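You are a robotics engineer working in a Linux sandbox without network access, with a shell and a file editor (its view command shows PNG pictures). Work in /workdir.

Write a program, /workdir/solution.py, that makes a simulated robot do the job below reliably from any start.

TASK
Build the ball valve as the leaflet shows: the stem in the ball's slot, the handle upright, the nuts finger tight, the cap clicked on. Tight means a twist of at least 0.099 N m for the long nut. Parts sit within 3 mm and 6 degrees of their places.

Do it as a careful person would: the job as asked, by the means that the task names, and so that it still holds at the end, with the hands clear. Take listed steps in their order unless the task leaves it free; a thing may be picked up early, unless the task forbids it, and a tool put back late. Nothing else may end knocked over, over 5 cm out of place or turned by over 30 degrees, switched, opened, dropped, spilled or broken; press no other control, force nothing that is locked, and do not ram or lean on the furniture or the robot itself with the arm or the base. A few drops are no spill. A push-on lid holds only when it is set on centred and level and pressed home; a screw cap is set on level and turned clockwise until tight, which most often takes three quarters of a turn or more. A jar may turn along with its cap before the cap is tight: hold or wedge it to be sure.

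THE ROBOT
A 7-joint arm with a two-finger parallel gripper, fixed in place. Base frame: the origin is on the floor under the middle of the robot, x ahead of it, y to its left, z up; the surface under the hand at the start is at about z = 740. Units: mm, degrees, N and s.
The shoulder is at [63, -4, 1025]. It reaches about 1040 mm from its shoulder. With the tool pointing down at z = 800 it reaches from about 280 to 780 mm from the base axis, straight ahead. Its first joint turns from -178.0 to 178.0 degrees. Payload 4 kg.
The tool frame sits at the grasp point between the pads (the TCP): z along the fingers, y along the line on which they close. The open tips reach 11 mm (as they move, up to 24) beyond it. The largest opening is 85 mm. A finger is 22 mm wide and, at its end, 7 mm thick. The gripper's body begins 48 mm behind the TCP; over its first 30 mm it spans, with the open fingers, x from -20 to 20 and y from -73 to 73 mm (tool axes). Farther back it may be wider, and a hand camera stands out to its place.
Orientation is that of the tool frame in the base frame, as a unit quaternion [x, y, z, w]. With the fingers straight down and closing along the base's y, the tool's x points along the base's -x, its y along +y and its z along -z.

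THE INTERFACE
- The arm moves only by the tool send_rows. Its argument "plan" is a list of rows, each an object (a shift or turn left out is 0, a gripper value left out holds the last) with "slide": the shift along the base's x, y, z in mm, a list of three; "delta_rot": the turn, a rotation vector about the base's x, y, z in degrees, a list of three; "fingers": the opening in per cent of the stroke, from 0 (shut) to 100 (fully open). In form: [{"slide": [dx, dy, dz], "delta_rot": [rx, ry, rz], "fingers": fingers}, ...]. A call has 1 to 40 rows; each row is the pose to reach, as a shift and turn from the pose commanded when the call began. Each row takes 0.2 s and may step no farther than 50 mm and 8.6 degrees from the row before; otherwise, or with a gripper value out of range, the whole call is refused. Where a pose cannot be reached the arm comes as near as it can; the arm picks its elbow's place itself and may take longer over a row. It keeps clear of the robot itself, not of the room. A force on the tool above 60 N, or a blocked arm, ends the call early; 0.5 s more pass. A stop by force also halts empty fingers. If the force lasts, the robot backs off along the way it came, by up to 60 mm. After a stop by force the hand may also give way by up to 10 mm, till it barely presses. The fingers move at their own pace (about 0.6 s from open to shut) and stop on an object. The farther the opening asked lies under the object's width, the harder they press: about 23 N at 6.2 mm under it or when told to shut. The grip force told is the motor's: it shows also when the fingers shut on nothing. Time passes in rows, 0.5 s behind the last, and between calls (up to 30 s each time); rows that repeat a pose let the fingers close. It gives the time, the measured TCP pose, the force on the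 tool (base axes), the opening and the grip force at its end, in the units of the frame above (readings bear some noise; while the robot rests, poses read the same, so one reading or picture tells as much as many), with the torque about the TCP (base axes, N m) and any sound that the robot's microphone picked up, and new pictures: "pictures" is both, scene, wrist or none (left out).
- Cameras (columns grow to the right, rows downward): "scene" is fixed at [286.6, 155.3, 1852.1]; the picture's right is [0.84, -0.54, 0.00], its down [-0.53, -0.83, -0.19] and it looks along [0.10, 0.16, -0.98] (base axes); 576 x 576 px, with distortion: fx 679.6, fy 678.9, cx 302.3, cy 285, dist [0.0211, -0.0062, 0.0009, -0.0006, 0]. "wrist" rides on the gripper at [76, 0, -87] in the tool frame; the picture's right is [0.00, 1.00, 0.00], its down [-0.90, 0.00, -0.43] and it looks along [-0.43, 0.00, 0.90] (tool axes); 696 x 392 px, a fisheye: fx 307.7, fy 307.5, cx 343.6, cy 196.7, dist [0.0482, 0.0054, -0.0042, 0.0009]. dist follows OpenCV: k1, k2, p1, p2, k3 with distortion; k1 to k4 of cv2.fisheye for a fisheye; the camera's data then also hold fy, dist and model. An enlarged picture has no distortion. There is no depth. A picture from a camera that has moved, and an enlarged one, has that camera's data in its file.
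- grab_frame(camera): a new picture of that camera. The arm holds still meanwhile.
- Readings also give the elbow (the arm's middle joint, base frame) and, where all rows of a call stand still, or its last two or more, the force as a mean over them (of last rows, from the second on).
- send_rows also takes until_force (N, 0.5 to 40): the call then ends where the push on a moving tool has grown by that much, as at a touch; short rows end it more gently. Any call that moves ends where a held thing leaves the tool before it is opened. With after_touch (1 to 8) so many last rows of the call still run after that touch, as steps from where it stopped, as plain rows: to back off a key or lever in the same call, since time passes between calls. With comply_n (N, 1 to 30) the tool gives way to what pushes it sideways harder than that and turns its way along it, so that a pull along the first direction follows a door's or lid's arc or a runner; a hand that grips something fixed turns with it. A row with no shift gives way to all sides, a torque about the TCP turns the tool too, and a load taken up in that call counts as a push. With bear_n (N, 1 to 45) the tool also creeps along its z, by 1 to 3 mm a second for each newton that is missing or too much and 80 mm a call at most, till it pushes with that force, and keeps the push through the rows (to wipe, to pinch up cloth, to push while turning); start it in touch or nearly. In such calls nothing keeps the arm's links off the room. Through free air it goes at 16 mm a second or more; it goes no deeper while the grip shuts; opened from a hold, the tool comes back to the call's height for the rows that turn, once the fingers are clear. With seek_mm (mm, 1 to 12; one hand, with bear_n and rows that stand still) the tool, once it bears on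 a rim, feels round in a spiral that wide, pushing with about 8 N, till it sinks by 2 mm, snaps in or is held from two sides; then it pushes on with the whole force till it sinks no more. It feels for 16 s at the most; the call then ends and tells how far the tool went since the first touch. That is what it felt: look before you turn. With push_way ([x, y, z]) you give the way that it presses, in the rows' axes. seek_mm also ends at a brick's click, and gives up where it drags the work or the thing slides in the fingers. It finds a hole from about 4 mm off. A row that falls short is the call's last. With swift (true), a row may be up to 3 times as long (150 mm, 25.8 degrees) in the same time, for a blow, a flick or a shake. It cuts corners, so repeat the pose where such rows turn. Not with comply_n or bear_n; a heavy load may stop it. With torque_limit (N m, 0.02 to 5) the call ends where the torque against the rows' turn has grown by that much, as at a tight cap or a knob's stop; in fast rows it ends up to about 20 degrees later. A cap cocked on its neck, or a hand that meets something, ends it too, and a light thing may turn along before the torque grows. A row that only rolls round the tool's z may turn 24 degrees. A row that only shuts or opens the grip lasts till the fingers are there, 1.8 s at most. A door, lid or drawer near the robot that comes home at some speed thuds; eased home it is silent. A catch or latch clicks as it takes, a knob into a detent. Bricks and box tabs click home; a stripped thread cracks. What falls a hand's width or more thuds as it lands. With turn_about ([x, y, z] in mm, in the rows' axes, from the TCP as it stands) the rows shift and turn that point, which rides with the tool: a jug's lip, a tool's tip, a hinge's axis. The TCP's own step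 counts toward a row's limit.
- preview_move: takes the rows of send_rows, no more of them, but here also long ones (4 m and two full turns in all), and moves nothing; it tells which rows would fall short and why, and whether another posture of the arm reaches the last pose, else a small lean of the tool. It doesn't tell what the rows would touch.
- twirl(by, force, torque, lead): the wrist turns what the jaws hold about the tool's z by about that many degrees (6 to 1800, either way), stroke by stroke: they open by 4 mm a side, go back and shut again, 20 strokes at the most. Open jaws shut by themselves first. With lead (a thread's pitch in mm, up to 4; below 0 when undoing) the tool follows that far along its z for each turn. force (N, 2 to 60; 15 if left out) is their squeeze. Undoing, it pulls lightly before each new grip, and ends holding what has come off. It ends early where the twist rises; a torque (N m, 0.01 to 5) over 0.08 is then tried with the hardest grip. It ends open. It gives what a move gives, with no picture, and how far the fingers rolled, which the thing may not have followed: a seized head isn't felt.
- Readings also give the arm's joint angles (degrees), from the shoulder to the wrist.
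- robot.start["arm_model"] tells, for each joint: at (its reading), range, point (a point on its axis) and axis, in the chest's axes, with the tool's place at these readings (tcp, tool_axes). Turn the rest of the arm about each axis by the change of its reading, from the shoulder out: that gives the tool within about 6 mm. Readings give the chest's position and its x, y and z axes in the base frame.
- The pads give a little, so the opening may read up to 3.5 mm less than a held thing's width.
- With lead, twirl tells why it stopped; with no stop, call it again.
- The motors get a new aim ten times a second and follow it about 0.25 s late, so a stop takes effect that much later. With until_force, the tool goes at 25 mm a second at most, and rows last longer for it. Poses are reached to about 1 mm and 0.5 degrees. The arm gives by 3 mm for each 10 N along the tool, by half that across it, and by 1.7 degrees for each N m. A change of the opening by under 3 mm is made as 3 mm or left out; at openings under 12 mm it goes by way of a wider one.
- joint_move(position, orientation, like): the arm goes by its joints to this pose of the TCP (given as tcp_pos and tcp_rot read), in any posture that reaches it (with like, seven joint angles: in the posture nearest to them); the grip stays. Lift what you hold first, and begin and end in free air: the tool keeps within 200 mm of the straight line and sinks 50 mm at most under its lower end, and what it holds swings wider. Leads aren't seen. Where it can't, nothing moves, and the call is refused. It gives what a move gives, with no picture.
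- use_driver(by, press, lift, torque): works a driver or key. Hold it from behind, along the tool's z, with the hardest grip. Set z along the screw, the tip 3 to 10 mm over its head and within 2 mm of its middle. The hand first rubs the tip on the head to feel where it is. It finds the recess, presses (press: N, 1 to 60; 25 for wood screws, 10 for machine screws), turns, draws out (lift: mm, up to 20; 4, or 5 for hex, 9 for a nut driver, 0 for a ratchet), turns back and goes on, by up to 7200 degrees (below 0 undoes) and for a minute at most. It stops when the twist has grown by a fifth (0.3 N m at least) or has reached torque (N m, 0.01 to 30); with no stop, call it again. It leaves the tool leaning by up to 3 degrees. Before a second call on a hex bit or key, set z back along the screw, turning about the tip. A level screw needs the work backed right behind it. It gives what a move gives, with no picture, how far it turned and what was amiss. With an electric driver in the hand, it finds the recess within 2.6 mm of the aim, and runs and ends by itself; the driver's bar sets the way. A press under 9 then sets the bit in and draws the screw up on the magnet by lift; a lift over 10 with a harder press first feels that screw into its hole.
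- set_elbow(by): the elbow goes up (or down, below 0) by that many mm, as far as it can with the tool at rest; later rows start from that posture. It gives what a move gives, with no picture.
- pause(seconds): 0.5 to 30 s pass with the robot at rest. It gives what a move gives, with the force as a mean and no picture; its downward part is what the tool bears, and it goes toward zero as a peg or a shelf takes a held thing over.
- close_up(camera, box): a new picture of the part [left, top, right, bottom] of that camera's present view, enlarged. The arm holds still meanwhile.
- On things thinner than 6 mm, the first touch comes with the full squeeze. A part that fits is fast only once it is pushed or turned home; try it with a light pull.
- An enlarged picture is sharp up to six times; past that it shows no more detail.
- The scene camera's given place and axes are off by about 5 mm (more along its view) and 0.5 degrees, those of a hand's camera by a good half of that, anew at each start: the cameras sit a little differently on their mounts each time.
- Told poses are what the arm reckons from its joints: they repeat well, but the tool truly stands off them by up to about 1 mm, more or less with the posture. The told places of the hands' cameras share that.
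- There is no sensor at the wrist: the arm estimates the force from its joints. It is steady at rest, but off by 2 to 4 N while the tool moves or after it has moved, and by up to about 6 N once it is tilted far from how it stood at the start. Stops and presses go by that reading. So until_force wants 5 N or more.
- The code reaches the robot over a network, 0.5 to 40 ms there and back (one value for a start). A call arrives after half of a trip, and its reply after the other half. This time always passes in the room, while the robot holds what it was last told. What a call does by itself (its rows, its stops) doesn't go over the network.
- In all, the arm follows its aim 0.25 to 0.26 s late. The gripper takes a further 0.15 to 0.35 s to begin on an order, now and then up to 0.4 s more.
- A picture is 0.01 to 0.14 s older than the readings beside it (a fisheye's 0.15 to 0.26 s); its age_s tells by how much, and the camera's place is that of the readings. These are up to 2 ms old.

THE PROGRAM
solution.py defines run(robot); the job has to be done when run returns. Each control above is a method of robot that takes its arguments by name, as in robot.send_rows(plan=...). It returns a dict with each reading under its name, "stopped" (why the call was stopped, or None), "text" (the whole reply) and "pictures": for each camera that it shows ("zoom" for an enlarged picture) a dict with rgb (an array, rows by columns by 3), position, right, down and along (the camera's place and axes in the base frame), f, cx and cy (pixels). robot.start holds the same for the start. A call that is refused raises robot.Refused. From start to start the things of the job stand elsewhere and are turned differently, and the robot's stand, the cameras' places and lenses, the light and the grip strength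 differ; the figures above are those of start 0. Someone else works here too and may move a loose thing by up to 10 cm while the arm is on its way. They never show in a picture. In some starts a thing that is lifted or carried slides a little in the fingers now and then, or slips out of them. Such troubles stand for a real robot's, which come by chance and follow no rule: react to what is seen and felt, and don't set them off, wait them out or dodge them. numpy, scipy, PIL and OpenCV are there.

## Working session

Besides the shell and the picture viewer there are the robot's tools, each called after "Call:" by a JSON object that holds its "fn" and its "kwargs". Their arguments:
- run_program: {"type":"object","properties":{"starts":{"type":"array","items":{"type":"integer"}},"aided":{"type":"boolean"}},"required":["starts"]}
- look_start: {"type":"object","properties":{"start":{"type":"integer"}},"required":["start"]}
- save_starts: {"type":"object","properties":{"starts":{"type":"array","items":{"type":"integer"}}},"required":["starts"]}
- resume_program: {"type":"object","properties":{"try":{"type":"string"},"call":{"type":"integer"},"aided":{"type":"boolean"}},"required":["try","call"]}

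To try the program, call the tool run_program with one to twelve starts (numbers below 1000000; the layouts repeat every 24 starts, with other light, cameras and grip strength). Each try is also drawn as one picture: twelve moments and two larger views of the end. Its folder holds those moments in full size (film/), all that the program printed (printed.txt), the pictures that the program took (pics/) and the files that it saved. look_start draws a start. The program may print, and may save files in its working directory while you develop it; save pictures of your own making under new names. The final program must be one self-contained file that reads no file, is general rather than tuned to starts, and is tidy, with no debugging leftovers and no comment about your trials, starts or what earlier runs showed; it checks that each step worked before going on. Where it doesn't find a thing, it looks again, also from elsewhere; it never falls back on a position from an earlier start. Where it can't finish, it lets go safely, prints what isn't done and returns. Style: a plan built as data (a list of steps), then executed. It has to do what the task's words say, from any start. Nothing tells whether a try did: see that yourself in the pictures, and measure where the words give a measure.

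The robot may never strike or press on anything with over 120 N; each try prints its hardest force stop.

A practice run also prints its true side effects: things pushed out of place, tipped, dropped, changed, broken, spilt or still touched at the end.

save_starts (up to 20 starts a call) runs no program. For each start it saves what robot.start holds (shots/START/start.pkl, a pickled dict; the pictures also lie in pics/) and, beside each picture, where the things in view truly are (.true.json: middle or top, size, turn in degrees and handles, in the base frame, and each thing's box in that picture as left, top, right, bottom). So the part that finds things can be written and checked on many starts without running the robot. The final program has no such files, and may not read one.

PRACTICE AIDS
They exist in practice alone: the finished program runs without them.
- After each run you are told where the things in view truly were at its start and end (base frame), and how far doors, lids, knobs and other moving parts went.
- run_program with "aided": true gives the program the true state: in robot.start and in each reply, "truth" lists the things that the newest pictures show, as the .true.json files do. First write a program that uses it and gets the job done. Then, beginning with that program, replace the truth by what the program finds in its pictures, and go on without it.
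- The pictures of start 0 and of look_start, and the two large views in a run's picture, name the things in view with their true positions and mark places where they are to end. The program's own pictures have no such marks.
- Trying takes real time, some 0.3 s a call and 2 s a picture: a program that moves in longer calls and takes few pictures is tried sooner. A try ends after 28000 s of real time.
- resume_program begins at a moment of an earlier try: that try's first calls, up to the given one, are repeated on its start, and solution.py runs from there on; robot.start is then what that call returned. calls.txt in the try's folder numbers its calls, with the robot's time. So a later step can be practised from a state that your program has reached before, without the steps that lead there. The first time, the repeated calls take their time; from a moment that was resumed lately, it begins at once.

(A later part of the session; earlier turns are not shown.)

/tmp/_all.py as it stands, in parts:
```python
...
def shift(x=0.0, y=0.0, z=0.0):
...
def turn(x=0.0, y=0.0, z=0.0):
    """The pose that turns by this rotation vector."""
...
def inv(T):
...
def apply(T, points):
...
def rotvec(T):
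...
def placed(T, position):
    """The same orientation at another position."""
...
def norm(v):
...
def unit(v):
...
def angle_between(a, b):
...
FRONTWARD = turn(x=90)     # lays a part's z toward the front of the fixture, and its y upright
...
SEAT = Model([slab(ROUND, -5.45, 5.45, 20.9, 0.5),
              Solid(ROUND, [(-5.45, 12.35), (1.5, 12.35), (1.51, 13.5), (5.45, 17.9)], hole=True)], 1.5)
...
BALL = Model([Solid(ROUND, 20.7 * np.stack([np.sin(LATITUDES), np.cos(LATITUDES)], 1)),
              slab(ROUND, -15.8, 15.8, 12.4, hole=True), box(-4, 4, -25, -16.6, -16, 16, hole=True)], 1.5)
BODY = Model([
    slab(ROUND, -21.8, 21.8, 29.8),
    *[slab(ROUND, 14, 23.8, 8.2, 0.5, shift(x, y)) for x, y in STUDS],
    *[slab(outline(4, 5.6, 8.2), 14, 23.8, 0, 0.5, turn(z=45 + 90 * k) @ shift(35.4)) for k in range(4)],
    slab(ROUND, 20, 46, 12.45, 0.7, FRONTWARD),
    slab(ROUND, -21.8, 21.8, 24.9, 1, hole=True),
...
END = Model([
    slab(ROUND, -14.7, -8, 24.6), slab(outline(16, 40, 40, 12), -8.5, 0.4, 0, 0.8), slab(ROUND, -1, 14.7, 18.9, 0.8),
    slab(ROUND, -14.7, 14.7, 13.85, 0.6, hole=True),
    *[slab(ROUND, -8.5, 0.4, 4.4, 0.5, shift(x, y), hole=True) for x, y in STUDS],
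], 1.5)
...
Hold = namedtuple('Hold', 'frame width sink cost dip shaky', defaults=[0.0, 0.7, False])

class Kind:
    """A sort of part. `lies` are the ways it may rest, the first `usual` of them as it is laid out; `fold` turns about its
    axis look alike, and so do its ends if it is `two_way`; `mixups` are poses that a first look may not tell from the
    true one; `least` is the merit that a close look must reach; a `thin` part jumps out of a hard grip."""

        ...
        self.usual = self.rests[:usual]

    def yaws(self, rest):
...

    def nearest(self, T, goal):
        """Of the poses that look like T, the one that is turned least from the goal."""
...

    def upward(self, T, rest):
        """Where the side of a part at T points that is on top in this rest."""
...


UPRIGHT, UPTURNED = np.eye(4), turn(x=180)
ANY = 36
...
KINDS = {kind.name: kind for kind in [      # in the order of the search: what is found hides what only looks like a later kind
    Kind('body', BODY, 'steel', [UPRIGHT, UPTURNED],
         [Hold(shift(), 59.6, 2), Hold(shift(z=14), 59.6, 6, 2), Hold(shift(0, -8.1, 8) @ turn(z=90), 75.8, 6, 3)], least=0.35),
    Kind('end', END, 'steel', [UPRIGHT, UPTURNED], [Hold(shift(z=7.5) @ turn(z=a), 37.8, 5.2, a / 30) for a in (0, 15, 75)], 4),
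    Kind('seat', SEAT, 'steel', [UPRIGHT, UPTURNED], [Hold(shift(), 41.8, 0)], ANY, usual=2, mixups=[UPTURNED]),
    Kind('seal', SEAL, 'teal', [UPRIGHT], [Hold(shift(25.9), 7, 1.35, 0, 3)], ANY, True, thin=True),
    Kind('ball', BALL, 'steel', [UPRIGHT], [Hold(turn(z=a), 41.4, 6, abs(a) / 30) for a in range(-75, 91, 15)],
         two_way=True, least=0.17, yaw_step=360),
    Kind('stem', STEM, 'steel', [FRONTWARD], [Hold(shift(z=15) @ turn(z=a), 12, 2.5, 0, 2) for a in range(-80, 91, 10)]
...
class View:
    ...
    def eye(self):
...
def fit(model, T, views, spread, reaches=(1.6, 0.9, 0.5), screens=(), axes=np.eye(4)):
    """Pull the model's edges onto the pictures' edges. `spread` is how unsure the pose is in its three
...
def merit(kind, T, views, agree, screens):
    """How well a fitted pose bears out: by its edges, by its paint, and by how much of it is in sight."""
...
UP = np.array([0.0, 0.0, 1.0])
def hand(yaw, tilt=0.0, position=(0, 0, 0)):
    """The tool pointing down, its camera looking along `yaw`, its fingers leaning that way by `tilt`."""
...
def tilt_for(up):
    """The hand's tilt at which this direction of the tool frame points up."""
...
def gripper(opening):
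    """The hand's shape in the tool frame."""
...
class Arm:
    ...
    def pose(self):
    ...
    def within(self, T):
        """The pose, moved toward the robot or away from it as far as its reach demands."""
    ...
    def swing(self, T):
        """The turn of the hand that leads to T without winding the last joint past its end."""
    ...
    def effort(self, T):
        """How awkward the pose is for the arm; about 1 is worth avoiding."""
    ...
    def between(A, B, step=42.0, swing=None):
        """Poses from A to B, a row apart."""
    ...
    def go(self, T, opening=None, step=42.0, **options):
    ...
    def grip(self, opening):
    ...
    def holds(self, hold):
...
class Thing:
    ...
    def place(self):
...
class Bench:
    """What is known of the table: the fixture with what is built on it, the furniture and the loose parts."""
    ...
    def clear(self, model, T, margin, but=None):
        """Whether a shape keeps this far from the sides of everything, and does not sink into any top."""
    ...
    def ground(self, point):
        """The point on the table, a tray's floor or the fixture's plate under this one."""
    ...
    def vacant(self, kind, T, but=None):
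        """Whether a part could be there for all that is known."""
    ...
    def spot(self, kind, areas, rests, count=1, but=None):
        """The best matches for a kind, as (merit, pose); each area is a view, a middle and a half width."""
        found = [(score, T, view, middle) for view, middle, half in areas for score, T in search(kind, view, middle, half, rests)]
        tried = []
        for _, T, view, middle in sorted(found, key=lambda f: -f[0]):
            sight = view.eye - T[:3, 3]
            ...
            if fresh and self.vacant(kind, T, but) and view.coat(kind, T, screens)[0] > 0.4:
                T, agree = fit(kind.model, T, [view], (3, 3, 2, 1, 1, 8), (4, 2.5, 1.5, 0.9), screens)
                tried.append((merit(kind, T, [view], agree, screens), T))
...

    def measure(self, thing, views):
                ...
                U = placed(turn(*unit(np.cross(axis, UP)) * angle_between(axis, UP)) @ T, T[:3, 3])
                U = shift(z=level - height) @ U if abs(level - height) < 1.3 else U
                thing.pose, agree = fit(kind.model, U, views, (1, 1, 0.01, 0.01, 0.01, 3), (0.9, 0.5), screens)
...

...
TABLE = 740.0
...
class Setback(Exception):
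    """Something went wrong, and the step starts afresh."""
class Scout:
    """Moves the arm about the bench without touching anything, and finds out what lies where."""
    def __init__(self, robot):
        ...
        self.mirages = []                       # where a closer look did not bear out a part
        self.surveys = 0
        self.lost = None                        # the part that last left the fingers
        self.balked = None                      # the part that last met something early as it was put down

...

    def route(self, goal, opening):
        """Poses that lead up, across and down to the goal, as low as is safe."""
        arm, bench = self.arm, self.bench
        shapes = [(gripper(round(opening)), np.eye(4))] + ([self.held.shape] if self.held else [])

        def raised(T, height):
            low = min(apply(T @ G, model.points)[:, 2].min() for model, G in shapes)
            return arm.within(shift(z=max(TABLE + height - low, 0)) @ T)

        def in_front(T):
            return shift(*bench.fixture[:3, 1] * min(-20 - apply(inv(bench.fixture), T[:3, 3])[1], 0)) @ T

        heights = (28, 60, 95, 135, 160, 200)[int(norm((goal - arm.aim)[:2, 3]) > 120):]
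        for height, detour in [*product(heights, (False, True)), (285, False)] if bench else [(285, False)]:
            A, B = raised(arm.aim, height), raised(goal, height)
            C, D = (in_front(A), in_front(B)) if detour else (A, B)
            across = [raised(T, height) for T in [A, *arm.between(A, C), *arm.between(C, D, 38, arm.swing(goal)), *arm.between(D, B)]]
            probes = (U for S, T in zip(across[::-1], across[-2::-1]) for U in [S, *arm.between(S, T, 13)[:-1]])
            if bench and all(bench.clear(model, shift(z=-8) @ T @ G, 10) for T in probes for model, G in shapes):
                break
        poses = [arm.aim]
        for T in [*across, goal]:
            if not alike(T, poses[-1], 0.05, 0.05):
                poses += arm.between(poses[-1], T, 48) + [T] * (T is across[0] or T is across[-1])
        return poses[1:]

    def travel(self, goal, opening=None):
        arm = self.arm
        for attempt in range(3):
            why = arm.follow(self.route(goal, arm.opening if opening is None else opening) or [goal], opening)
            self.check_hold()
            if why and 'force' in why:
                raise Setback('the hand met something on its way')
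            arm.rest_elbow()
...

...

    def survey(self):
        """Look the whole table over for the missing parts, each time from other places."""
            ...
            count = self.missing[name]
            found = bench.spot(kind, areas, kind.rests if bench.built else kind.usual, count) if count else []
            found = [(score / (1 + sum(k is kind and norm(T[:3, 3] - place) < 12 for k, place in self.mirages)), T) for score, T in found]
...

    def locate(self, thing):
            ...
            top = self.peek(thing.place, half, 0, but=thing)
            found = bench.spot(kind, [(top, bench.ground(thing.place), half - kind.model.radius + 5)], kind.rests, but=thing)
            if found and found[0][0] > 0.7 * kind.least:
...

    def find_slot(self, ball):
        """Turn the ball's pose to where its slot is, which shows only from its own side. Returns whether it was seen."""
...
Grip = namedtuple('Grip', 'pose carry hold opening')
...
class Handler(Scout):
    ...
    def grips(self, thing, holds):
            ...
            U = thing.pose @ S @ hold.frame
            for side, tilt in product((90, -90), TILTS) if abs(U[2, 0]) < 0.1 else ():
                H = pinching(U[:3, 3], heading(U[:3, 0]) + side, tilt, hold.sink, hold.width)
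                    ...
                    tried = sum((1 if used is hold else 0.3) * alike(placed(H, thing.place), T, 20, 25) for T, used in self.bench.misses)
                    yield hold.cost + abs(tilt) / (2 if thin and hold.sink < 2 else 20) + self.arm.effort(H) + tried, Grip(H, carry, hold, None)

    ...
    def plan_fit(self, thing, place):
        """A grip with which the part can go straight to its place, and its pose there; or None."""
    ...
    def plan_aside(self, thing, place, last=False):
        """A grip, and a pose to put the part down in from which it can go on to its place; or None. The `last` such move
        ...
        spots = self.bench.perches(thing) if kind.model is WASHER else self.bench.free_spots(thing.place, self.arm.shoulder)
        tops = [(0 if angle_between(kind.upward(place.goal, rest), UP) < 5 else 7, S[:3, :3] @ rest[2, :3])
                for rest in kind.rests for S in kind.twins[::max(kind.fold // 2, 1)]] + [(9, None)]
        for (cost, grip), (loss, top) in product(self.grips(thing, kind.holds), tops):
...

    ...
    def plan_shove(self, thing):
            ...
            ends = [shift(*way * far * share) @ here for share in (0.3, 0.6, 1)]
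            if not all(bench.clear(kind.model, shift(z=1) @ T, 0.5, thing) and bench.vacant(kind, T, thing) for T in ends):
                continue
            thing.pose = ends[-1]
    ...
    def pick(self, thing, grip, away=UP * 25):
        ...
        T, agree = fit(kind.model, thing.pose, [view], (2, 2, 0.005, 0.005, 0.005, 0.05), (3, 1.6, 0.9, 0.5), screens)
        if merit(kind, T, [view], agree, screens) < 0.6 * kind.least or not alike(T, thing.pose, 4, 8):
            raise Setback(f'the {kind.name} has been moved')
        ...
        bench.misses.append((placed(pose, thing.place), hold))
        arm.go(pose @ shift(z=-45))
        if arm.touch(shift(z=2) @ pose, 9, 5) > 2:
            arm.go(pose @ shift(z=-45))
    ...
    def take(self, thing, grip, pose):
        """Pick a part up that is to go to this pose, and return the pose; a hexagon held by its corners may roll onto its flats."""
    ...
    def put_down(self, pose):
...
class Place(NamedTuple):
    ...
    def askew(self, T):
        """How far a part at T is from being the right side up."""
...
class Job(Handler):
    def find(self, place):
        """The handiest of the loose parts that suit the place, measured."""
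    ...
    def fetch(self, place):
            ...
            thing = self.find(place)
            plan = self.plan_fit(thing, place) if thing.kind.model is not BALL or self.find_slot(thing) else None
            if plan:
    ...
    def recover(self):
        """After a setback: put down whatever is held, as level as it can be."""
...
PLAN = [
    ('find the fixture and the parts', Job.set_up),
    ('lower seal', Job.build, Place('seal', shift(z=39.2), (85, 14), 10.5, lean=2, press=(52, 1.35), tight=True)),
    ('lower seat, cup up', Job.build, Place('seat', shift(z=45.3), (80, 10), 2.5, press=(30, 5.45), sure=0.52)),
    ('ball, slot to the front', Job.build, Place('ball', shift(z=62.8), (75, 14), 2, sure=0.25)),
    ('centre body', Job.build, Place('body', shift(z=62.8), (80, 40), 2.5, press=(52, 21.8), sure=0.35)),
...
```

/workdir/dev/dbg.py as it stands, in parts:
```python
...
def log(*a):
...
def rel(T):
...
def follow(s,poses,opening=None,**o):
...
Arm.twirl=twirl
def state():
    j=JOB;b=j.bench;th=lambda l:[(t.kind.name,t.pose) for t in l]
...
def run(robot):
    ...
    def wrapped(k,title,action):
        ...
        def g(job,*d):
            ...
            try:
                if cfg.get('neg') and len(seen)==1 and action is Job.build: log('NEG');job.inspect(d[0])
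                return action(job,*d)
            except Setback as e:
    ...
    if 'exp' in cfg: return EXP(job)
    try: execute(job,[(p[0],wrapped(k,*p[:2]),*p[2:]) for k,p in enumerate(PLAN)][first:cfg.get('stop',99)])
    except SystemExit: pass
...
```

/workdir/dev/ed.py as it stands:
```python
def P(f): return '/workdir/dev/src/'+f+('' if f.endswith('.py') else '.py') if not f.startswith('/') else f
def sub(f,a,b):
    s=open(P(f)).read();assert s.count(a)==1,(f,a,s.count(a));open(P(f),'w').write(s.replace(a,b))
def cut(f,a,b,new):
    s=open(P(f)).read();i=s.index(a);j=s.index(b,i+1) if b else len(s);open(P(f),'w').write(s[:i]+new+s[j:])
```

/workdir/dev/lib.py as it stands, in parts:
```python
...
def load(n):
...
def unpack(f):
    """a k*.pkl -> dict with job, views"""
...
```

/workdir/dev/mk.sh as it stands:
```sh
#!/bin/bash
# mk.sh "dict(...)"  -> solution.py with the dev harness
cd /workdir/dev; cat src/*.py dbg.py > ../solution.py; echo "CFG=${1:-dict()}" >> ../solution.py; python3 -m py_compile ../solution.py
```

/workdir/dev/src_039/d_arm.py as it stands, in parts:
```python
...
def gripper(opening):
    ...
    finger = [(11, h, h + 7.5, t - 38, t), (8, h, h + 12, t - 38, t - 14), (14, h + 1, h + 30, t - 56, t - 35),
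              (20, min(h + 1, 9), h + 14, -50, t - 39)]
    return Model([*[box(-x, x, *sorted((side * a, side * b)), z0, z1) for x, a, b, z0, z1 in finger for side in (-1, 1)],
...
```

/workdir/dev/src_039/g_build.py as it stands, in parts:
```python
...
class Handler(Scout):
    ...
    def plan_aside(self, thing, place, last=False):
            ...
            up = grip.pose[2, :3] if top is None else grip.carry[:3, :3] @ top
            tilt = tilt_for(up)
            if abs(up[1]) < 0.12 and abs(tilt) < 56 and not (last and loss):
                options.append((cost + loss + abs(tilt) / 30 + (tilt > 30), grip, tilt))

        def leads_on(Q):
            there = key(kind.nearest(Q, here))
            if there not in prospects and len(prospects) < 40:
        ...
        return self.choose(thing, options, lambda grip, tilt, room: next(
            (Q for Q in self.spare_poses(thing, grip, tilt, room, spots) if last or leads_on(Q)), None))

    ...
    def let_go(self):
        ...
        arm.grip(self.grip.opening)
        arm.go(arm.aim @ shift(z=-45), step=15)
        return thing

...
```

```bash
cd /workdir/dev; cat > /tmp/e.py <<'E'
from ed import *
cut('b_models','class Kind:','    def nearest(self','''def lying(tip, side):
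    """The turn that lays a part over by `tip` degrees, with its side at this heading on top."""
    return turn(y=-tip) @ turn(z=-side)


class Kind:
    """A sort of part. `lies` are the ways it may rest, the first `usual` of them as it is laid out; `fold` turns about its
    axis look alike, and so do its ends if it is `two_way`; `mixups` are poses that a first look may not tell from the
    true one; `least` is the merit that a close look must reach; a `thin` part jumps out of a hard grip."""

    def __init__(self, name, model, paint, lies, holds=(), fold=1, two_way=False, usual=1, mixups=(), least=0.4, thin=False):
        self.name, self.model, self.paint, self.holds = name, model, paint, holds
        self.fold, self.mixups, self.least, self.thin = fold, mixups, least, thin
        self.twins = [turn(z=360 * k / fold) @ turn(y=flip) for flip in (0, 180)[:1 + two_way] for k in range(fold)]
        self.looks = [S @ turn(z=a) for S in self.twins for a in range(0, 360, 10)] if model is BALL else self.twins
        self.rests = [self.grounded(R) for R in lies]
        self.usual = self.rests[:usual]

    def grounded(self, R):
        return shift(z=-apply(R, self.model.points)[:, 2].min()) @ R

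    @cached_property
    def tumbles(self):
        """All ways in which it may come to lie or lean after a fall."""
        found = list(self.rests)
        for R in (lying(tip, side) for tip in np.arange(0, 181, 22.5) for side in range(0, 360, 10)):
            if max((R @ S)[2, :3] @ other[2, :3] for other in found for S in self.looks) < np.cos(np.radians(20)):
                found.append(self.grounded(R))
        return found

    def yaws(self, rest):
        """The headings that tell apart the ways to lie in this rest."""
        alike = [rotvec(rest @ S @ inv(rest)) for S in self.looks]
        return np.arange(0, min([360] + [abs(r[2]) for r in alike if norm(r[:2]) < 1 < abs(r[2])]) - 1, 10)

''')
cut('b_models',"    Kind('body'","    Kind('seal'","""    Kind('body', BODY, 'steel', [UPRIGHT, UPTURNED, *[lying(78.3, side) for side in (0, 180, 270)]],
         [Hold(shift(), 59.6, 2), Hold(shift(z=14), 59.6, 6, 2), Hold(shift(0, -8.1, 8) @ turn(z=90), 75.8, 6, 3),
          Hold(shift(0, -8.1) @ turn(z=90), 75.8, 6, 3), *[Hold(turn(z=a), 59.6, 6, 4) for a in (-45, -30, -15, 15, 30, 45)]], least=0.35),
    Kind('end', END, 'steel', [UPRIGHT, UPTURNED, FRONTWARD],
         [Hold(shift(z=7.5) @ turn(z=a), 37.8, 5.2, a / 30) for a in (0, 15, 75)] + [Hold(shift(z=-4), 80, 8, 4)], 4),
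    Kind('seat', SEAT, 'steel', [UPRIGHT, UPTURNED, FRONTWARD], [Hold(shift(), 41.8, 0), Hold(shift(), 41.8, 5, 3)], ANY,
         usual=2, mixups=[UPTURNED]),
""")
sub('b_models',"""for a in range(-75, 91, 15)],
         two_way=True, least=0.17, yaw_step=360),""","""for a in range(-75, 91, 15)],
         two_way=True, least=0.17),""")
sub('e_world',"T, agree = fit(kind.model, T, [view], (3, 3, 2, 1, 1, 8), (4, 2.5, 1.5, 0.9), screens)","T, agree = fit(kind.model, T, [view], (3, 3, 2, tip, tip, 8), (4, 2.5, 1.5, 0.9), screens)")
sub('e_world',"        tried = []\n","        tried, tip = [], 10 if len(rests) > len(kind.rests) else 1\n")
sub('e_world',"if abs(level - height) < 1.3 else U","if height < 0 or abs(level - height) < 1.3 else U")
cut('f_job','    def route(self','    def travel(','''    def route(self, goal, opening):
        """Poses that lead up, across and down to the goal, as low as is safe; a part is carried gently, and close to the ground."""
        arm, bench = self.arm, self.bench
        shapes = [(gripper(round(opening)), np.eye(4))] + ([self.held.shape] if self.held else [])
        heights = HEIGHTS if self.held else HEIGHTS[3 if norm((goal - arm.aim)[:2, 3]) > 120 else 1:]

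        def raised(T, height):
            low = min(apply(T @ G, model.points)[:, 2].min() for model, G in shapes)
            return arm.within(shift(z=max(TABLE + height - low, 0)) @ T)

        def in_front(T):
            return shift(*bench.fixture[:3, 1] * min(-20 - apply(inv(bench.fixture), T[:3, 3])[1], 0)) @ T if bench else T

        def safe(S, T):
            return bench and all(bench.clear(model, shift(z=-8) @ U @ G, 10) for U in [S, *arm.between(S, T, 13)] for model, G in shapes)

        courses, A, B = [], raised(arm.aim, heights[0]), raised(goal, heights[0])
        for C, D in ((A, B), (in_front(A), in_front(B))):
            across = [T for T in [*arm.between(A, C), *arm.between(C, D, 38, arm.swing(goal)), *arm.between(D, B)]
                      if not alike(T, A, 1, 1) and not alike(T, B, 1, 1)]
            course = [A, *[shift(z=-300 if self.held else 0) @ T for T in across], B]
            needs = [next((h for h in heights if safe(raised(S, h), raised(T, h))), heights[-1]) for S, T in zip(course, course[1:])]
            levels = np.maximum([needs[0], *needs], [*needs, needs[-1]]) if self.held else [max(needs)] * len(course)
            courses.append((sum(levels), list(map(raised, course, levels))))
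            if max(needs) == heights[0]:
                break
        poses, course = [arm.aim], min(courses, key=lambda c: c[0])[1]
        for T in [*course, goal]:
            if not alike(T, poses[-1], 0.05, 0.05):
                poses += arm.between(poses[-1], T, 20 if self.held else 48) + [T] * (T is course[0] or T is course[-1])
        return poses[1:]

''')
sub('f_job',"TILTS = ","HEIGHTS = (20, 28, 42, 60, 95, 122, 135, 160, 200, 285)     # over the table, for the lowest point of the hand and its load\nTILTS = ")
sub('f_job',"found = bench.spot(kind, areas, kind.rests if bench.built else kind.usual, count) if count else []","found = self.seek(kind, areas, count) if count else []")
sub('f_job',"found = bench.spot(kind, [(top, bench.ground(thing.place), half - kind.model.radius + 5)], kind.rests, but=thing)","found = self.seek(kind, [(top, bench.ground(thing.place), half - kind.model.radius + 5)], but=thing)")
sub('f_job',"    def survey(self):",'''    def seek(self, kind, areas, count=1, but=None):
        """Spot a kind in these areas; one that has been handled is also sought in odd poses, unless it is plain to see."""
        found = self.bench.spot(kind, areas, kind.rests if but or self.bench.built else kind.usual, count, but)
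        if kind in self.handled and sum(score > kind.least + 0.1 for score, _ in found) < count:
            return self.bench.spot(kind, areas, kind.tumbles, count, but)
        return found

    def survey(self):''')
sub('f_job',"        self.surveys = 0\n","        self.surveys = 0\n        self.handled = set()                    # the kinds that the fingers have touched\n")
sub('g_build',"if abs(U[2, 0]) < 0.1 else ():","if abs(U[2, 0]) < 0.135 else ():")
sub('g_build',"""                    yield hold.cost + abs(tilt) / (2 if thin and hold.sink < 2 else 20) + self.arm.effort(H) + tried, Grip(H, carry, hold, None)""",
"""                    askew = abs(tilt) / (2 if thin and hold.sink < 2 else 20) + 10 * abs(U[2, 0])
                    yield hold.cost + askew + self.arm.effort(H) + tried, Grip(H, carry, hold, None)""")
cut('g_build',"        if merit(kind, T, [view], agree, screens) < 0.6","        arm.go(pose @ shift(z=-45))\n        if arm.touch","""        bench.misses.append((placed(grip.pose, thing.place), hold))
        if (agree < 0.6 and merit(kind, T, [view], agree, screens) < 0.6 * kind.least) or not alike(T, thing.pose, 4, 8):
            raise Setback(f'the {kind.name} has been moved')
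        pose, thing.pose = T @ inv(thing.pose) @ grip.pose, T
        self.handled.add(kind)
""")
sub('g_build',"""            if not all(bench.clear(kind.model, shift(z=1) @ T, 0.5, thing) and bench.vacant(kind, T, thing) for T in ends):
                continue""","""            outward = way @ bench.fixture[:3, 1] < 0.1 and (inv(bench.fixture) @ ends[-1])[1, 3] < -200
            if outward or not all(bench.clear(kind.model, shift(z=1) @ T, 0.5, thing) and bench.vacant(kind, T, thing) for T in ends):
                continue""")
sub('h_job',"plan = self.plan_fit(thing, place) if thing.kind.model is not BALL or self.find_slot(thing) else None",
"ready = thing.kind.model is not BALL or (place.askew(thing.pose) < 20 and self.find_slot(thing))\n            plan = self.plan_fit(thing, place) if ready else None")
E
PYTHONPATH=. python3 /tmp/e.py
cat > t27.py <<'E'
# offline planner test for odd rests
from lib import *
import sys,time
from multiprocessing import Pool
sv=pickle.load(open('data/sv.pkl','rb'));cal=pickle.load(open('data/cal.pkl','rb'))
class R: pass
CASES=[('body',4,UPTURNED),('body',4,lying(78.3,0)),('body',4,lying(78.3,180)),('body',4,lying(78.3,270)),('body',4,lying(62,42)),('body',4,lying(90,90)),
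 ('end',8,UPTURNED),('end',8,FRONTWARD),('seat',2,UPTURNED),('seat',6,UPRIGHT),('seat',2,FRONTWARD),('ball',3,lying(90,33)),('ball',3,lying(65,200))]
def one(a):
    n,c=a;name,step,lie=CASES[c]
    r=R();r.start=load(n)['start'];j=Job(r);F=cal[n][1];b=j.bench=Bench(F);b.leaflet=sv[n][0];line=f'{n} {c} {name}:'
    for k,T in sv[n][1]:
        kind=KINDS[k];rest=max(kind.rests,key=lambda R:kind.upward(T,R)[2]);ax=kind.upward(T,rest)
        T=placed(turn(*unit(np.cross(ax,UP))*angle_between(ax,UP))@T,b.ground(T[:3,3])+UP*(rest[2,3]+8*(k=='seal')));b.loose.append(Thing(kind,T))
    for title,a,*d in PLAN[1:step]:
        p=d[0];th=[t for t in b.loose if t.kind.name==p.kind][0];b.loose.remove(th);b.built.append(Thing(th.kind,F@p.goal))
    p=PLAN[step][2];th=[t for t in b.loose if t.kind.name==name][0];rng=np.random.default_rng(n*100+c)
    while 1:
        th.pose=F@shift(rng.uniform(-380,-110),rng.uniform(-190,20))@turn(z=rng.uniform(0,360))@th.kind.grounded(lie)
        if b.clear(th.kind.model,th.pose,8,th): break
    t=time.time();tl=lambda T:f'{np.degrees(np.arctan2(-T[2,0],-T[2,2])):.0f}'
    for moves in range(4):
        r=j.plan_fit(th,p) if name!='ball' or p.askew(th.pose)<20 else None
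        if r: line+=f'({tl(r[0].pose)},{r[0].opening-r[0].hold.width:.0f})';break
        r=(moves and p.askew(th.pose)>45 and j.plan_aside(th,p,True)) or j.plan_aside(th,p)
        if not r: line+='!!!';break
        line+=f'[w{r[0].hold.width} {tl(r[0].pose)}>{tl(r[1]@inv(r[0].carry))},{r[0].opening-r[0].hold.width:.0f} a{p.askew(r[1]):.0f}]';th.pose=r[1]
    print(line,round(time.time()-t),flush=True)
if __name__=='__main__':
    print({k:len(v.tumbles) for k,v in KINDS.items()})
    Pool(2).map(one,[(n,c) for c in (list(map(int,sys.argv[1:])) or range(len(CASES))) for n in (0,1,2)],1)
E
timeout 560 python3 t27.py
```

```text
{'body': 75, 'end': 20, 'seat': 9, 'seal': 5, 'ball': 5, 'stem': 39, 'handle': 20, 'ring': 5, 'washer': 5, 'nut': 8, 'cap': 14}
1 0 body:[w59.6 0>0,10 a180][w59.6 0>0,10 a180][w59.6 0>0,10 a180][w59.6 0>0,10 a180] 34
0 0 body:[w59.6 0>0,10 a180][w59.6 0>0,10 a180][w59.6 0>0,10 a180][w59.6 0>0,10 a180] 35
0 1 body:[w75.8 10>10,10 a78][w75.8 10>10,10 a78][w75.8 10>10,10 a78][w75.8 -10>-10,10 a78] 9
1 1 body:[w75.8 -10>-10,10 a78][w75.8 10>10,10 a78][w75.8 10>10,10 a78][w75.8 -10>-10,10 a78] 10
2 1 body:[w75.8 10>10,10 a78][w75.8 -10>-10,10 a78][w75.8 10>10,10 a78][w75.8 10>10,10 a78] 9
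2 0 body:[w59.6 0>0,10 a180][w59.6 0>0,10 a180][w59.6 0>0,10 a180][w59.6 0>0,10 a180] 32
0 2 body:[w75.8 10>10,10 a78][w75.8 10>10,10 a78][w75.8 10>10,10 a78][w75.8 10>10,10 a78] 10
1 2 body:[w75.8 -10>-10,10 a78][w75.8 -10>-10,10 a78][w75.8 -10>-10,10 a78][w75.8 -10>-10,10 a78] 10
0 3 body:!!! 0
1 3 body:!!! 0
2 3 body:[w59.6 50>-28,10 a0](0,10) 0
0 4 body:!!! 0
1 4 body:!!! 0
2 4 body:!!! 0
2 2 body:[w75.8 -10>-10,10 a78][w75.8 10>10,10 a78][w75.8 -10>-10,10 a78][w75.8 -10>-10,10 a78] 9
0 5 body:[w59.6 0>0,10 a90][w59.6 0>0,10 a90][w59.6 0>0,10 a90][w59.6 0>0,10 a90] 9
1 5 body:[w59.6 0>0,10 a90][w59.6 0>0,10 a90][w59.6 0>0,10 a90][w59.6 0>0,10 a90] 9
2 5 body:[w59.6 0>0,10 a90][w59.6 0>0,10 a90][w59.6 0>0,10 a90][w59.6 0>0,10 a90] 9
1 6 end:[w80 50>-40,10 a90][w80 30>30,10 a90][w80 -30>-30,10 a90][w80 -30>-30,10 a90] 143
0 6 end:[w80 50>-40,10 a90][w80 40>-50,10 a180][w80 50>-40,10 a90][w80 -30>-30,10 a90] 151
0 7 end:[w80 -30>-30,10 a90]!!! 63
2 6 end:[w80 40>-50,10 a90][w80 -30>-30,10 a90][w80 -30>-30,10 a90][w80 -30>-30,10 a90] 107
1 7 end:!!! 46
2 7 end:[w80 -30>-30,10 a90][w80 -30>-30,10 a90][w80 -30>-30,10 a90][w80 -30>-30,10 a90] 116
0 8 seat:!!! 119
```

```bash
cd /workdir/dev; cat > /tmp/e.py <<'E'
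from ed import *
sub('b_models','''true one; `least` is the merit that a close look must reach; a `thin` part jumps out of a hard grip."""

    def __init__(self, name, model, paint, lies, holds=(), fold=1, two_way=False, usual=1, mixups=(), least=0.4, thin=False):
        self.name, self.model, self.paint, self.holds = name, model, paint, holds
        self.fold, self.mixups, self.least, self.thin = fold, mixups, least, thin''','''true one; `least` is the merit that a close look must reach; a `thin` part jumps out of a hard grip; let go within
    `rights` degrees of level, it settles by itself."""

    def __init__(self, name, model, paint, lies, holds=(), fold=1, two_way=False, usual=1, mixups=(), least=0.4, thin=False, rights=7):
        self.name, self.model, self.paint, self.holds = name, model, paint, holds
        self.fold, self.mixups, self.least, self.thin, self.rights = fold, mixups, least, thin, rights''')
sub('b_models',"*[Hold(turn(z=a), 59.6, 6, 4) for a in (-45, -30, -15, 15, 30, 45)]], least=0.35),","*[Hold(shift(z=-8) @ turn(z=a), 59.6, 4, 3) for a in range(-45, 46, 15)]],\n         least=0.35, rights=35),")
sub('b_models',"[Hold(shift(z=-4), 80, 8, 4)], 4),","[Hold(shift(z=-4), 80, 8, 4)], 4, rights=55),")
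sub('b_models',"usual=2, mixups=[UPTURNED]),","usual=2, mixups=[UPTURNED], rights=55),")
sub('b_models',"two_way=True, least=0.17),","two_way=True, least=0.17, rights=22),")
sub('g_build',"""            tilt = tilt_for(up)
            if abs(up[1]) < 0.12 and abs(tilt) < 56 and not (last and loss):
                options.append((cost + loss + abs(tilt) / 30 + (tilt > 30), grip, tilt))

        def leads_on(Q):
""","""            for tilt in {np.clip(tilt_for(up), -most, most) for most in (30, 40, 50, 55)}:
                off = angle_between(hand(0, tilt)[:3, :3] @ up, UP)
                if (not last and off < 7) if loss else off < kind.rights:
                    options.append((cost + loss + abs(tilt) / 30 + (tilt > 30) + off / 8, grip, tilt))

        def leads_on(Q):
""")
sub('g_build',"if last or leads_on(Q)), None))","if last or 7 < place.askew(Q) < kind.rights or leads_on(Q)), None))")
sub('g_build',"arm.go(arm.aim @ shift(z=-45), step=15)\n        return thing","arm.go(arm.aim @ shift(z=-max(45, thing.kind.model.radius + 25)), step=15)\n        return thing")
E
PYTHONPATH=. python3 /tmp/e.py
sed -i "s/;th.pose=r\[1\]$/;th.pose=r[1]\n        if 1<p.askew(r[1])<th.kind.rights+1: ax=th.kind.upward(r[1],p.goal);U=turn(*unit(np.cross(ax,UP))*angle_between(ax,UP))@r[1];th.pose=placed(U,b.ground(th.place)+UP*th.kind.rests[0][2,3])/" t27.py
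timeout 570 python3 t27.py
```

```text
{'body': 75, 'end': 20, 'seat': 9, 'seal': 5, 'ball': 5, 'stem': 39, 'handle': 20, 'ring': 5, 'washer': 5, 'nut': 8, 'cap': 14}
1 0 body:[w59.6 0>0,10 a180][w59.6 0>0,10 a180][w59.6 0>0,10 a180][w59.6 0>0,10 a180] 55
0 0 body:[w59.6 0>0,10 a180][w59.6 0>0,10 a180][w59.6 0>0,10 a180][w59.6 0>0,10 a180] 56
0 1 body:[w75.8 -10>-55,10 a33](0,10) 0
1 1 body:[w75.8 -10>-55,10 a33](0,10) 0
2 1 body:[w75.8 -10>-55,10 a33](0,10) 0
0 2 body:[w75.8 -10>-55,10 a33](0,10) 0
1 2 body:[w75.8 -10>-55,10 a33](0,10) 0
2 2 body:[w75.8 -10>-55,10 a33](0,10) 0
0 3 body:!!! 0
1 3 body:!!! 0
2 3 body:[w59.6 50>-28,10 a0](0,10) 0
0 4 body:!!! 0
1 4 body:!!! 0
2 4 body:!!! 0
0 5 body:[w59.6 10>-55,10 a25](0,10) 0
1 5 body:[w59.6 10>-55,10 a25](0,10) 0
2 5 body:[w59.6 10>-55,10 a25](0,10) 0
0 6 end:[w80 30>-55,10 a95][w80 40>-50,10 a5](0,10) 35
2 0 body:[w59.6 0>0,10 a180][w59.6 0>0,10 a180][w59.6 0>0,10 a180][w59.6 0>0,10 a180] 56
1 6 end:[w80 40>-50,10 a90][w80 30>-55,10 a5](0,10) 22
0 7 end:[w80 30>-55,10 a5](0,10) 1
1 7 end:[w80 30>-55,10 a5](0,10) 0
2 7 end:[w80 30>-55,10 a5](0,10) 1
2 6 end:[w80 40>-50,10 a90][w80 30>-55,10 a5](0,10) 18
1 8 seat:[w41.8 40>-50,10 a90][w41.8 30>-40,10 a20](0,10) 35
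0 8 seat:[w41.8 30>-55,10 a95][w41.8 20>-50,10 a25](0,10) 46
2 8 seat:[w41.8 40>-50,10 a90][w41.8 -50>30,10 a10](0,10) 41
0 9 seat:[w41.8 40>-50,10 a90][w41.8 0>-55,10 a35](0,10) 41
1 9 seat:[w41.8 40>-50,10 a90][w41.8 10>-50,10 a30](0,10) 41
0 10 seat:[w41.8 -10>50,10 a30](0,10) 1
1 10 seat:[w41.8 50>-30,10 a10](0,10) 1
2 10 seat:[w41.8 50>-30,10 a10](0,10) 1
0 11 ball:[w41.4 40>-50,10 a0](0,10) 1
2 9 seat:[w41.8 40>-50,10 a90][w41.8 30>-40,10 a20](0,10) 44
1 11 ball:[w41.4 40>-50,10 a0](0,10) 1
2 11 ball:[w41.4 40>-50,10 a0](0,10) 0
0 12 ball:[w41.4 10>-55,10 a2](0,10) 0
1 12 ball:[w41.4 10>-55,10 a2](0,10) 1
2 12 ball:[w41.4 10>-55,10 a2](0,10) 1
```

```bash
cd /workdir/dev; cat > /tmp/e.py <<'E'
from ed import *
sub('d_arm',"(20, min(h + 1, 9), h + 14, -50, t - 39)]","(20, min(h + 1, max(0.6 * h, 9)), h + 14, -50, t - 39)]")
E
PYTHONPATH=. python3 /tmp/e.py
timeout 570 python3 t27.py 0 3 4
```

```text
{'body': 75, 'end': 20, 'seat': 9, 'seal': 5, 'ball': 5, 'stem': 39, 'handle': 20, 'ring': 5, 'washer': 5, 'nut': 8, 'cap': 14}
0 0 body:[w59.6 0>0,10 a180][w59.6 0>0,10 a180][w59.6 0>0,10 a180][w59.6 0>0,10 a180] 57
1 0 body:[w59.6 0>0,10 a180][w59.6 0>0,10 a180][w59.6 0>0,10 a180][w59.6 0>0,10 a180] 58
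0 3 body:[w59.6 -10>-55,10 a33](0,10) 0
1 3 body:[w59.6 -10>-55,10 a33](0,10) 0
2 3 body:[w59.6 50>-28,10 a0](0,10) 0
0 4 body:[w59.6 -10>52,10 a1](0,10) 0
1 4 body:[w59.6 10>-52,10 a1](0,10) 0
2 4 body:[w59.6 10>-52,10 a1](0,10) 0
2 0 body:[w59.6 0>0,10 a180][w59.6 0>0,10 a180][w59.6 0>0,10 a180][w59.6 0>0,10 a180] 58
```

```bash
cd /workdir/dev; cat > /tmp/e.py <<'E'
from ed import *
sub('g_build',"""        tops = [(0 if angle_between(kind.upward(place.goal, rest), UP) < 5 else 7, S[:3, :3] @ rest[2, :3])
                for rest in kind.rests for S in kind.twins[::max(kind.fold // 2, 1)]] + [(9, None)]""",
"""        tops = [(place.askew(rest) // 12, S[:3, :3] @ rest[2, :3])
                for rest in kind.rests for S in kind.twins[::max(kind.fold // 2, 1)]] + [(16, None)]""")
E
PYTHONPATH=. python3 /tmp/e.py
timeout 570 python3 t27.py 0 6 8 9; python3 - <<'E'
import os;os.chdir('/workdir/dev')
from lib import *
for t,a,*d in PLAN:
    if a in(Job.build,Job.click_on): p=d[0];k=KINDS[p.kind];print(t,[(round(p.askew(r)),round(angle_between(k.upward(p.goal,r),UP))) for r in k.rests],end='; ')
E
```

```text
{'body': 75, 'end': 20, 'seat': 9, 'seal': 5, 'ball': 5, 'stem': 39, 'handle': 20, 'ring': 5, 'washer': 5, 'nut': 8, 'cap': 14}
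0 0 body:[w75.8 50>-52,10 a78][w75.8 -10>-55,10 a33](0,10) 1
1 0 body:[w59.6 50>-52,10 a78][w59.6 50>-28,10 a0](0,10) 1
2 0 body:[w75.8 50>-52,10 a78][w75.8 -10>-55,10 a33](0,10) 1
0 6 end:[w80 30>-55,10 a95][w80 40>-50,10 a5](0,10) 1
1 6 end:[w80 40>-50,10 a90][w80 30>-55,10 a5](0,10) 1
2 6 end:[w80 40>-50,10 a90][w80 30>-55,10 a5](0,10) 1
0 8 seat:[w41.8 30>-55,10 a95][w41.8 20>-50,10 a25](0,10) 4
1 8 seat:[w41.8 40>-50,10 a90][w41.8 30>-40,10 a20](0,10) 5
2 8 seat:[w41.8 40>-50,10 a90][w41.8 -50>30,10 a10](0,10) 4
0 9 seat:[w41.8 40>-50,10 a90][w41.8 0>-55,10 a35](0,10) 4
1 9 seat:[w41.8 40>-50,10 a90][w41.8 10>-50,10 a30](0,10) 4
2 9 seat:[w41.8 40>-50,10 a90][w41.8 30>-40,10 a20](0,10) 5
lower seal [(0, 0)]; lower seat, cup up [(0, 0), (180, 180), (90, 90)]; ball, slot to the front [(0, 0)]; centre body [(0, 0), (180, 180), (78, 78), (78, 78), (78, 78)]; stem [(0, 0)]; upper seat, cup down [(180, 180), (0, 0), (90, 90)]; upper seal [(0, 0)]; upper end [(0, 0), (180, 180), (90, 90)]; washer 1 [(0, 0)]; washer 2 [(0, 0)]; washer 3 [(0, 0)]; washer 4 [(0, 0)]; nut 1 [(90, 90), (0, 0)]; nut 2 [(90, 90), (0, 0)]; nut 3 [(90, 90), (0, 0)]; nut 4 [(90, 90), (0, 0)]; gland ring [(0, 0), (90, 90)]; handle [(0, 0), (90, 90), (90, 90)]; cap, clicked on [(0, 0), (90, 90), (90, 90)]; 
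```

```bash
cd /workdir/dev; cat > /tmp/e.py <<'E'
from ed import *
sub('g_build',"if (not last and off < 7) if loss else off < kind.rights:","if (not last and off < 4) if loss else off < kind.rights:")
sub('/workdir/dev/dbg.py',"def state():",'''_travel=Scout.travel;FUZZ=dict(left=0,rng=None)
def travel(s,goal,opening=None):
    if s.held and FUZZ['left']>0 and norm((goal-s.arm.aim)[:2,3])>60:
        FUZZ['left']-=1;P=s.route(goal,s.arm.opening);k=int(FUZZ['rng'].integers(0,max(len(P)-3,1)))
        s.arm.follow(P[:k]);log('FUZZ drop',s.held.kind.name,k,'of',len(P),rel(s.arm.pose@s.held.pose)[:3]);s.arm.follow(P[k:k+4],min(s.arm.opening+14,85));s.check_hold()
    return _travel(s,goal,opening)
Scout.travel=travel
_drop=Scout.check_hold
def check_hold(s):
    if s.held and not s.arm.holds(s.grip.hold): log('LOST',s.held.kind.name,rel(s.arm.pose@s.held.pose)[:3])
    _drop(s)
Scout.check_hold=check_hold
def sabotage(job,place,lie):
    kind=KINDS[place.kind];fake=place._replace(goal=lie);rests=kind.rests;log('SABOTAGE',place.kind,rotvec(lie));first=True
    if min(fake.askew(r) for r in rests)>5: kind.rests=rests+[kind.grounded(lie)]
    job.plan_fit=lambda *a:True
    try:
        for _ in range(3):
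            job.recover();thing=job.find(place) if first else job.find(fake._replace(goal=job.bench.loose[-1].pose));first=False
            if fake.askew(thing.pose)<12: break
            plan=job.plan_aside(thing,fake,True) or job.plan_aside(thing,fake)
            if not plan: break
            job.put_down(job.take(thing,*plan))
            if fake.askew(job.bench.loose[-1].pose)<kind.rights: break
    except Setback as e: log('sabotage setback',e)
    del job.plan_fit;kind.rests=rests;log('SABOTAGE done')
def state():''')
sub('/workdir/dev/dbg.py',"            try:\n                if cfg.get('neg')","""            if len(seen)==1:
                FUZZ['left']=int(n in cfg.get('fuzz',()) and FUZZ['rng'].random()<cfg.get('p',1))
                if k in cfg.get('sab',{}).get(n,{}): sabotage(job,d[0],eval(cfg['sab'][n][k]))
            try:
                if cfg.get('neg')""")
sub('/workdir/dev/dbg.py',"    t=time.time()\n    if 'exp'","    t=time.time();FUZZ['rng']=np.random.default_rng(n+cfg.get('seed',0))\n    if 'exp'")
sub('/workdir/dev/dbg.py',"for k,p in enumerate(PLAN)][first:cfg.get('stop',99)])","for k,p in enumerate(PLAN) if first<=k<cfg.get('stop',99) and k not in cfg.get('skip',())])")
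E
PYTHONPATH=. python3 /tmp/e.py && ./mk.sh "dict(stop=9,tries=6,fuzz=(68,69,70,71),sab={60:{2:'UPTURNED',4:'lying(78.3,270)'},62:{3:'lying(90,33)',4:'UPTURNED'},64:{4:'lying(78.3,0)',8:'UPTURNED'},67:{3:'lying(70,100)',6:'UPRIGHT',8:'FRONTWARD'}})" && cat > /tmp/t.py <<'E'
import os;os.chdir('/workdir/dev')
from lib import *
import glob,time
for f in sorted(glob.glob('/workdir/runs/039_start76/k*_line_up.pkl'))[::7]:
    d=unpack(f);j=d['job'];b=j.bench;goal=d['tool'];h=j.held
    j.arm.aim=b.fixture@hand(90+180,0,(-330,-100,25-apply(hand(0)@h.pose,h.kind.model.points)[:,2].min()))
    t=time.time();P=j.route(goal,20)
    print(h.kind.name,len(P),round(time.time()-t,1),[ (int(apply(inv(b.fixture),T[:3,3])[0]),int(apply(T@h.pose,h.kind.model.points)[:,2].min()-740)) for T in P[::3]])
E
PYTHONPATH=. python3 /tmp/t.py
```

```text
Traceback (most recent call last):
  File "/tmp/t.py", line 2, in <module>
    from lib import *
  File "/workdir/dev/lib.py", line 3, in <module>
    exec(compile(_src,'/tmp/_all.py','exec'));open('/tmp/_all.py','w').write(_src)
    ~~~~^^^^^^^^^^^^^^^^^^^^^^^^^^^^^^^^^^^^^
  File "/tmp/_all.py", line 6, in <module>
    import cv2
ModuleNotFoundError: No module named 'cv2'
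```

```bash
cd /workdir/dev; PYTHONPATH=.:$PYTHONPATH python3 /tmp/t.py; tail -1 ../solution.py
```

```text
seal 26 0.3 [(-313, 22), (-265, 20), (-216, 20), (-168, 20), (-135, 60), (-103, 95), (-71, 122), (-22, 122), (26, 122)]
body 28 0.3 [(-313, 22), (-263, 20), (-214, 19), (-164, 20), (-131, 42), (-112, 89), (-82, 121), (-32, 122), (0, 122), (0, 80)]
end 30 0.6 [(-316, 22), (-274, 20), (-233, 19), (-192, 20), (-151, 19), (-128, 53), (-114, 104), (-82, 122), (-41, 122), (0, 121)]
nut 30 0.4 [(-317, 22), (-279, 19), (-242, 19), (-204, 19), (-166, 20), (-129, 19), (-99, 36), (-87, 87), (-66, 121), (-28, 121)]
handle 31 0.6 [(-315, 19), (-272, 20), (-229, 20), (-186, 20), (-142, 20), (-99, 20), (-56, 20), (-42, 60), (-13, 95), (1, 78), (1, 27)]
CFG=dict(stop=9,tries=6,fuzz=(68,69,70,71),sab={60:{2:'UPTURNED',4:'lying(78.3,270)'},62:{3:'lying(90,33)',4:'UPTURNED'},64:{4:'lying(78.3,0)',8:'UPTURNED'},67:{3:'lying(70,100)',6:'UPRIGHT',8:'FRONTWARD'}})
```

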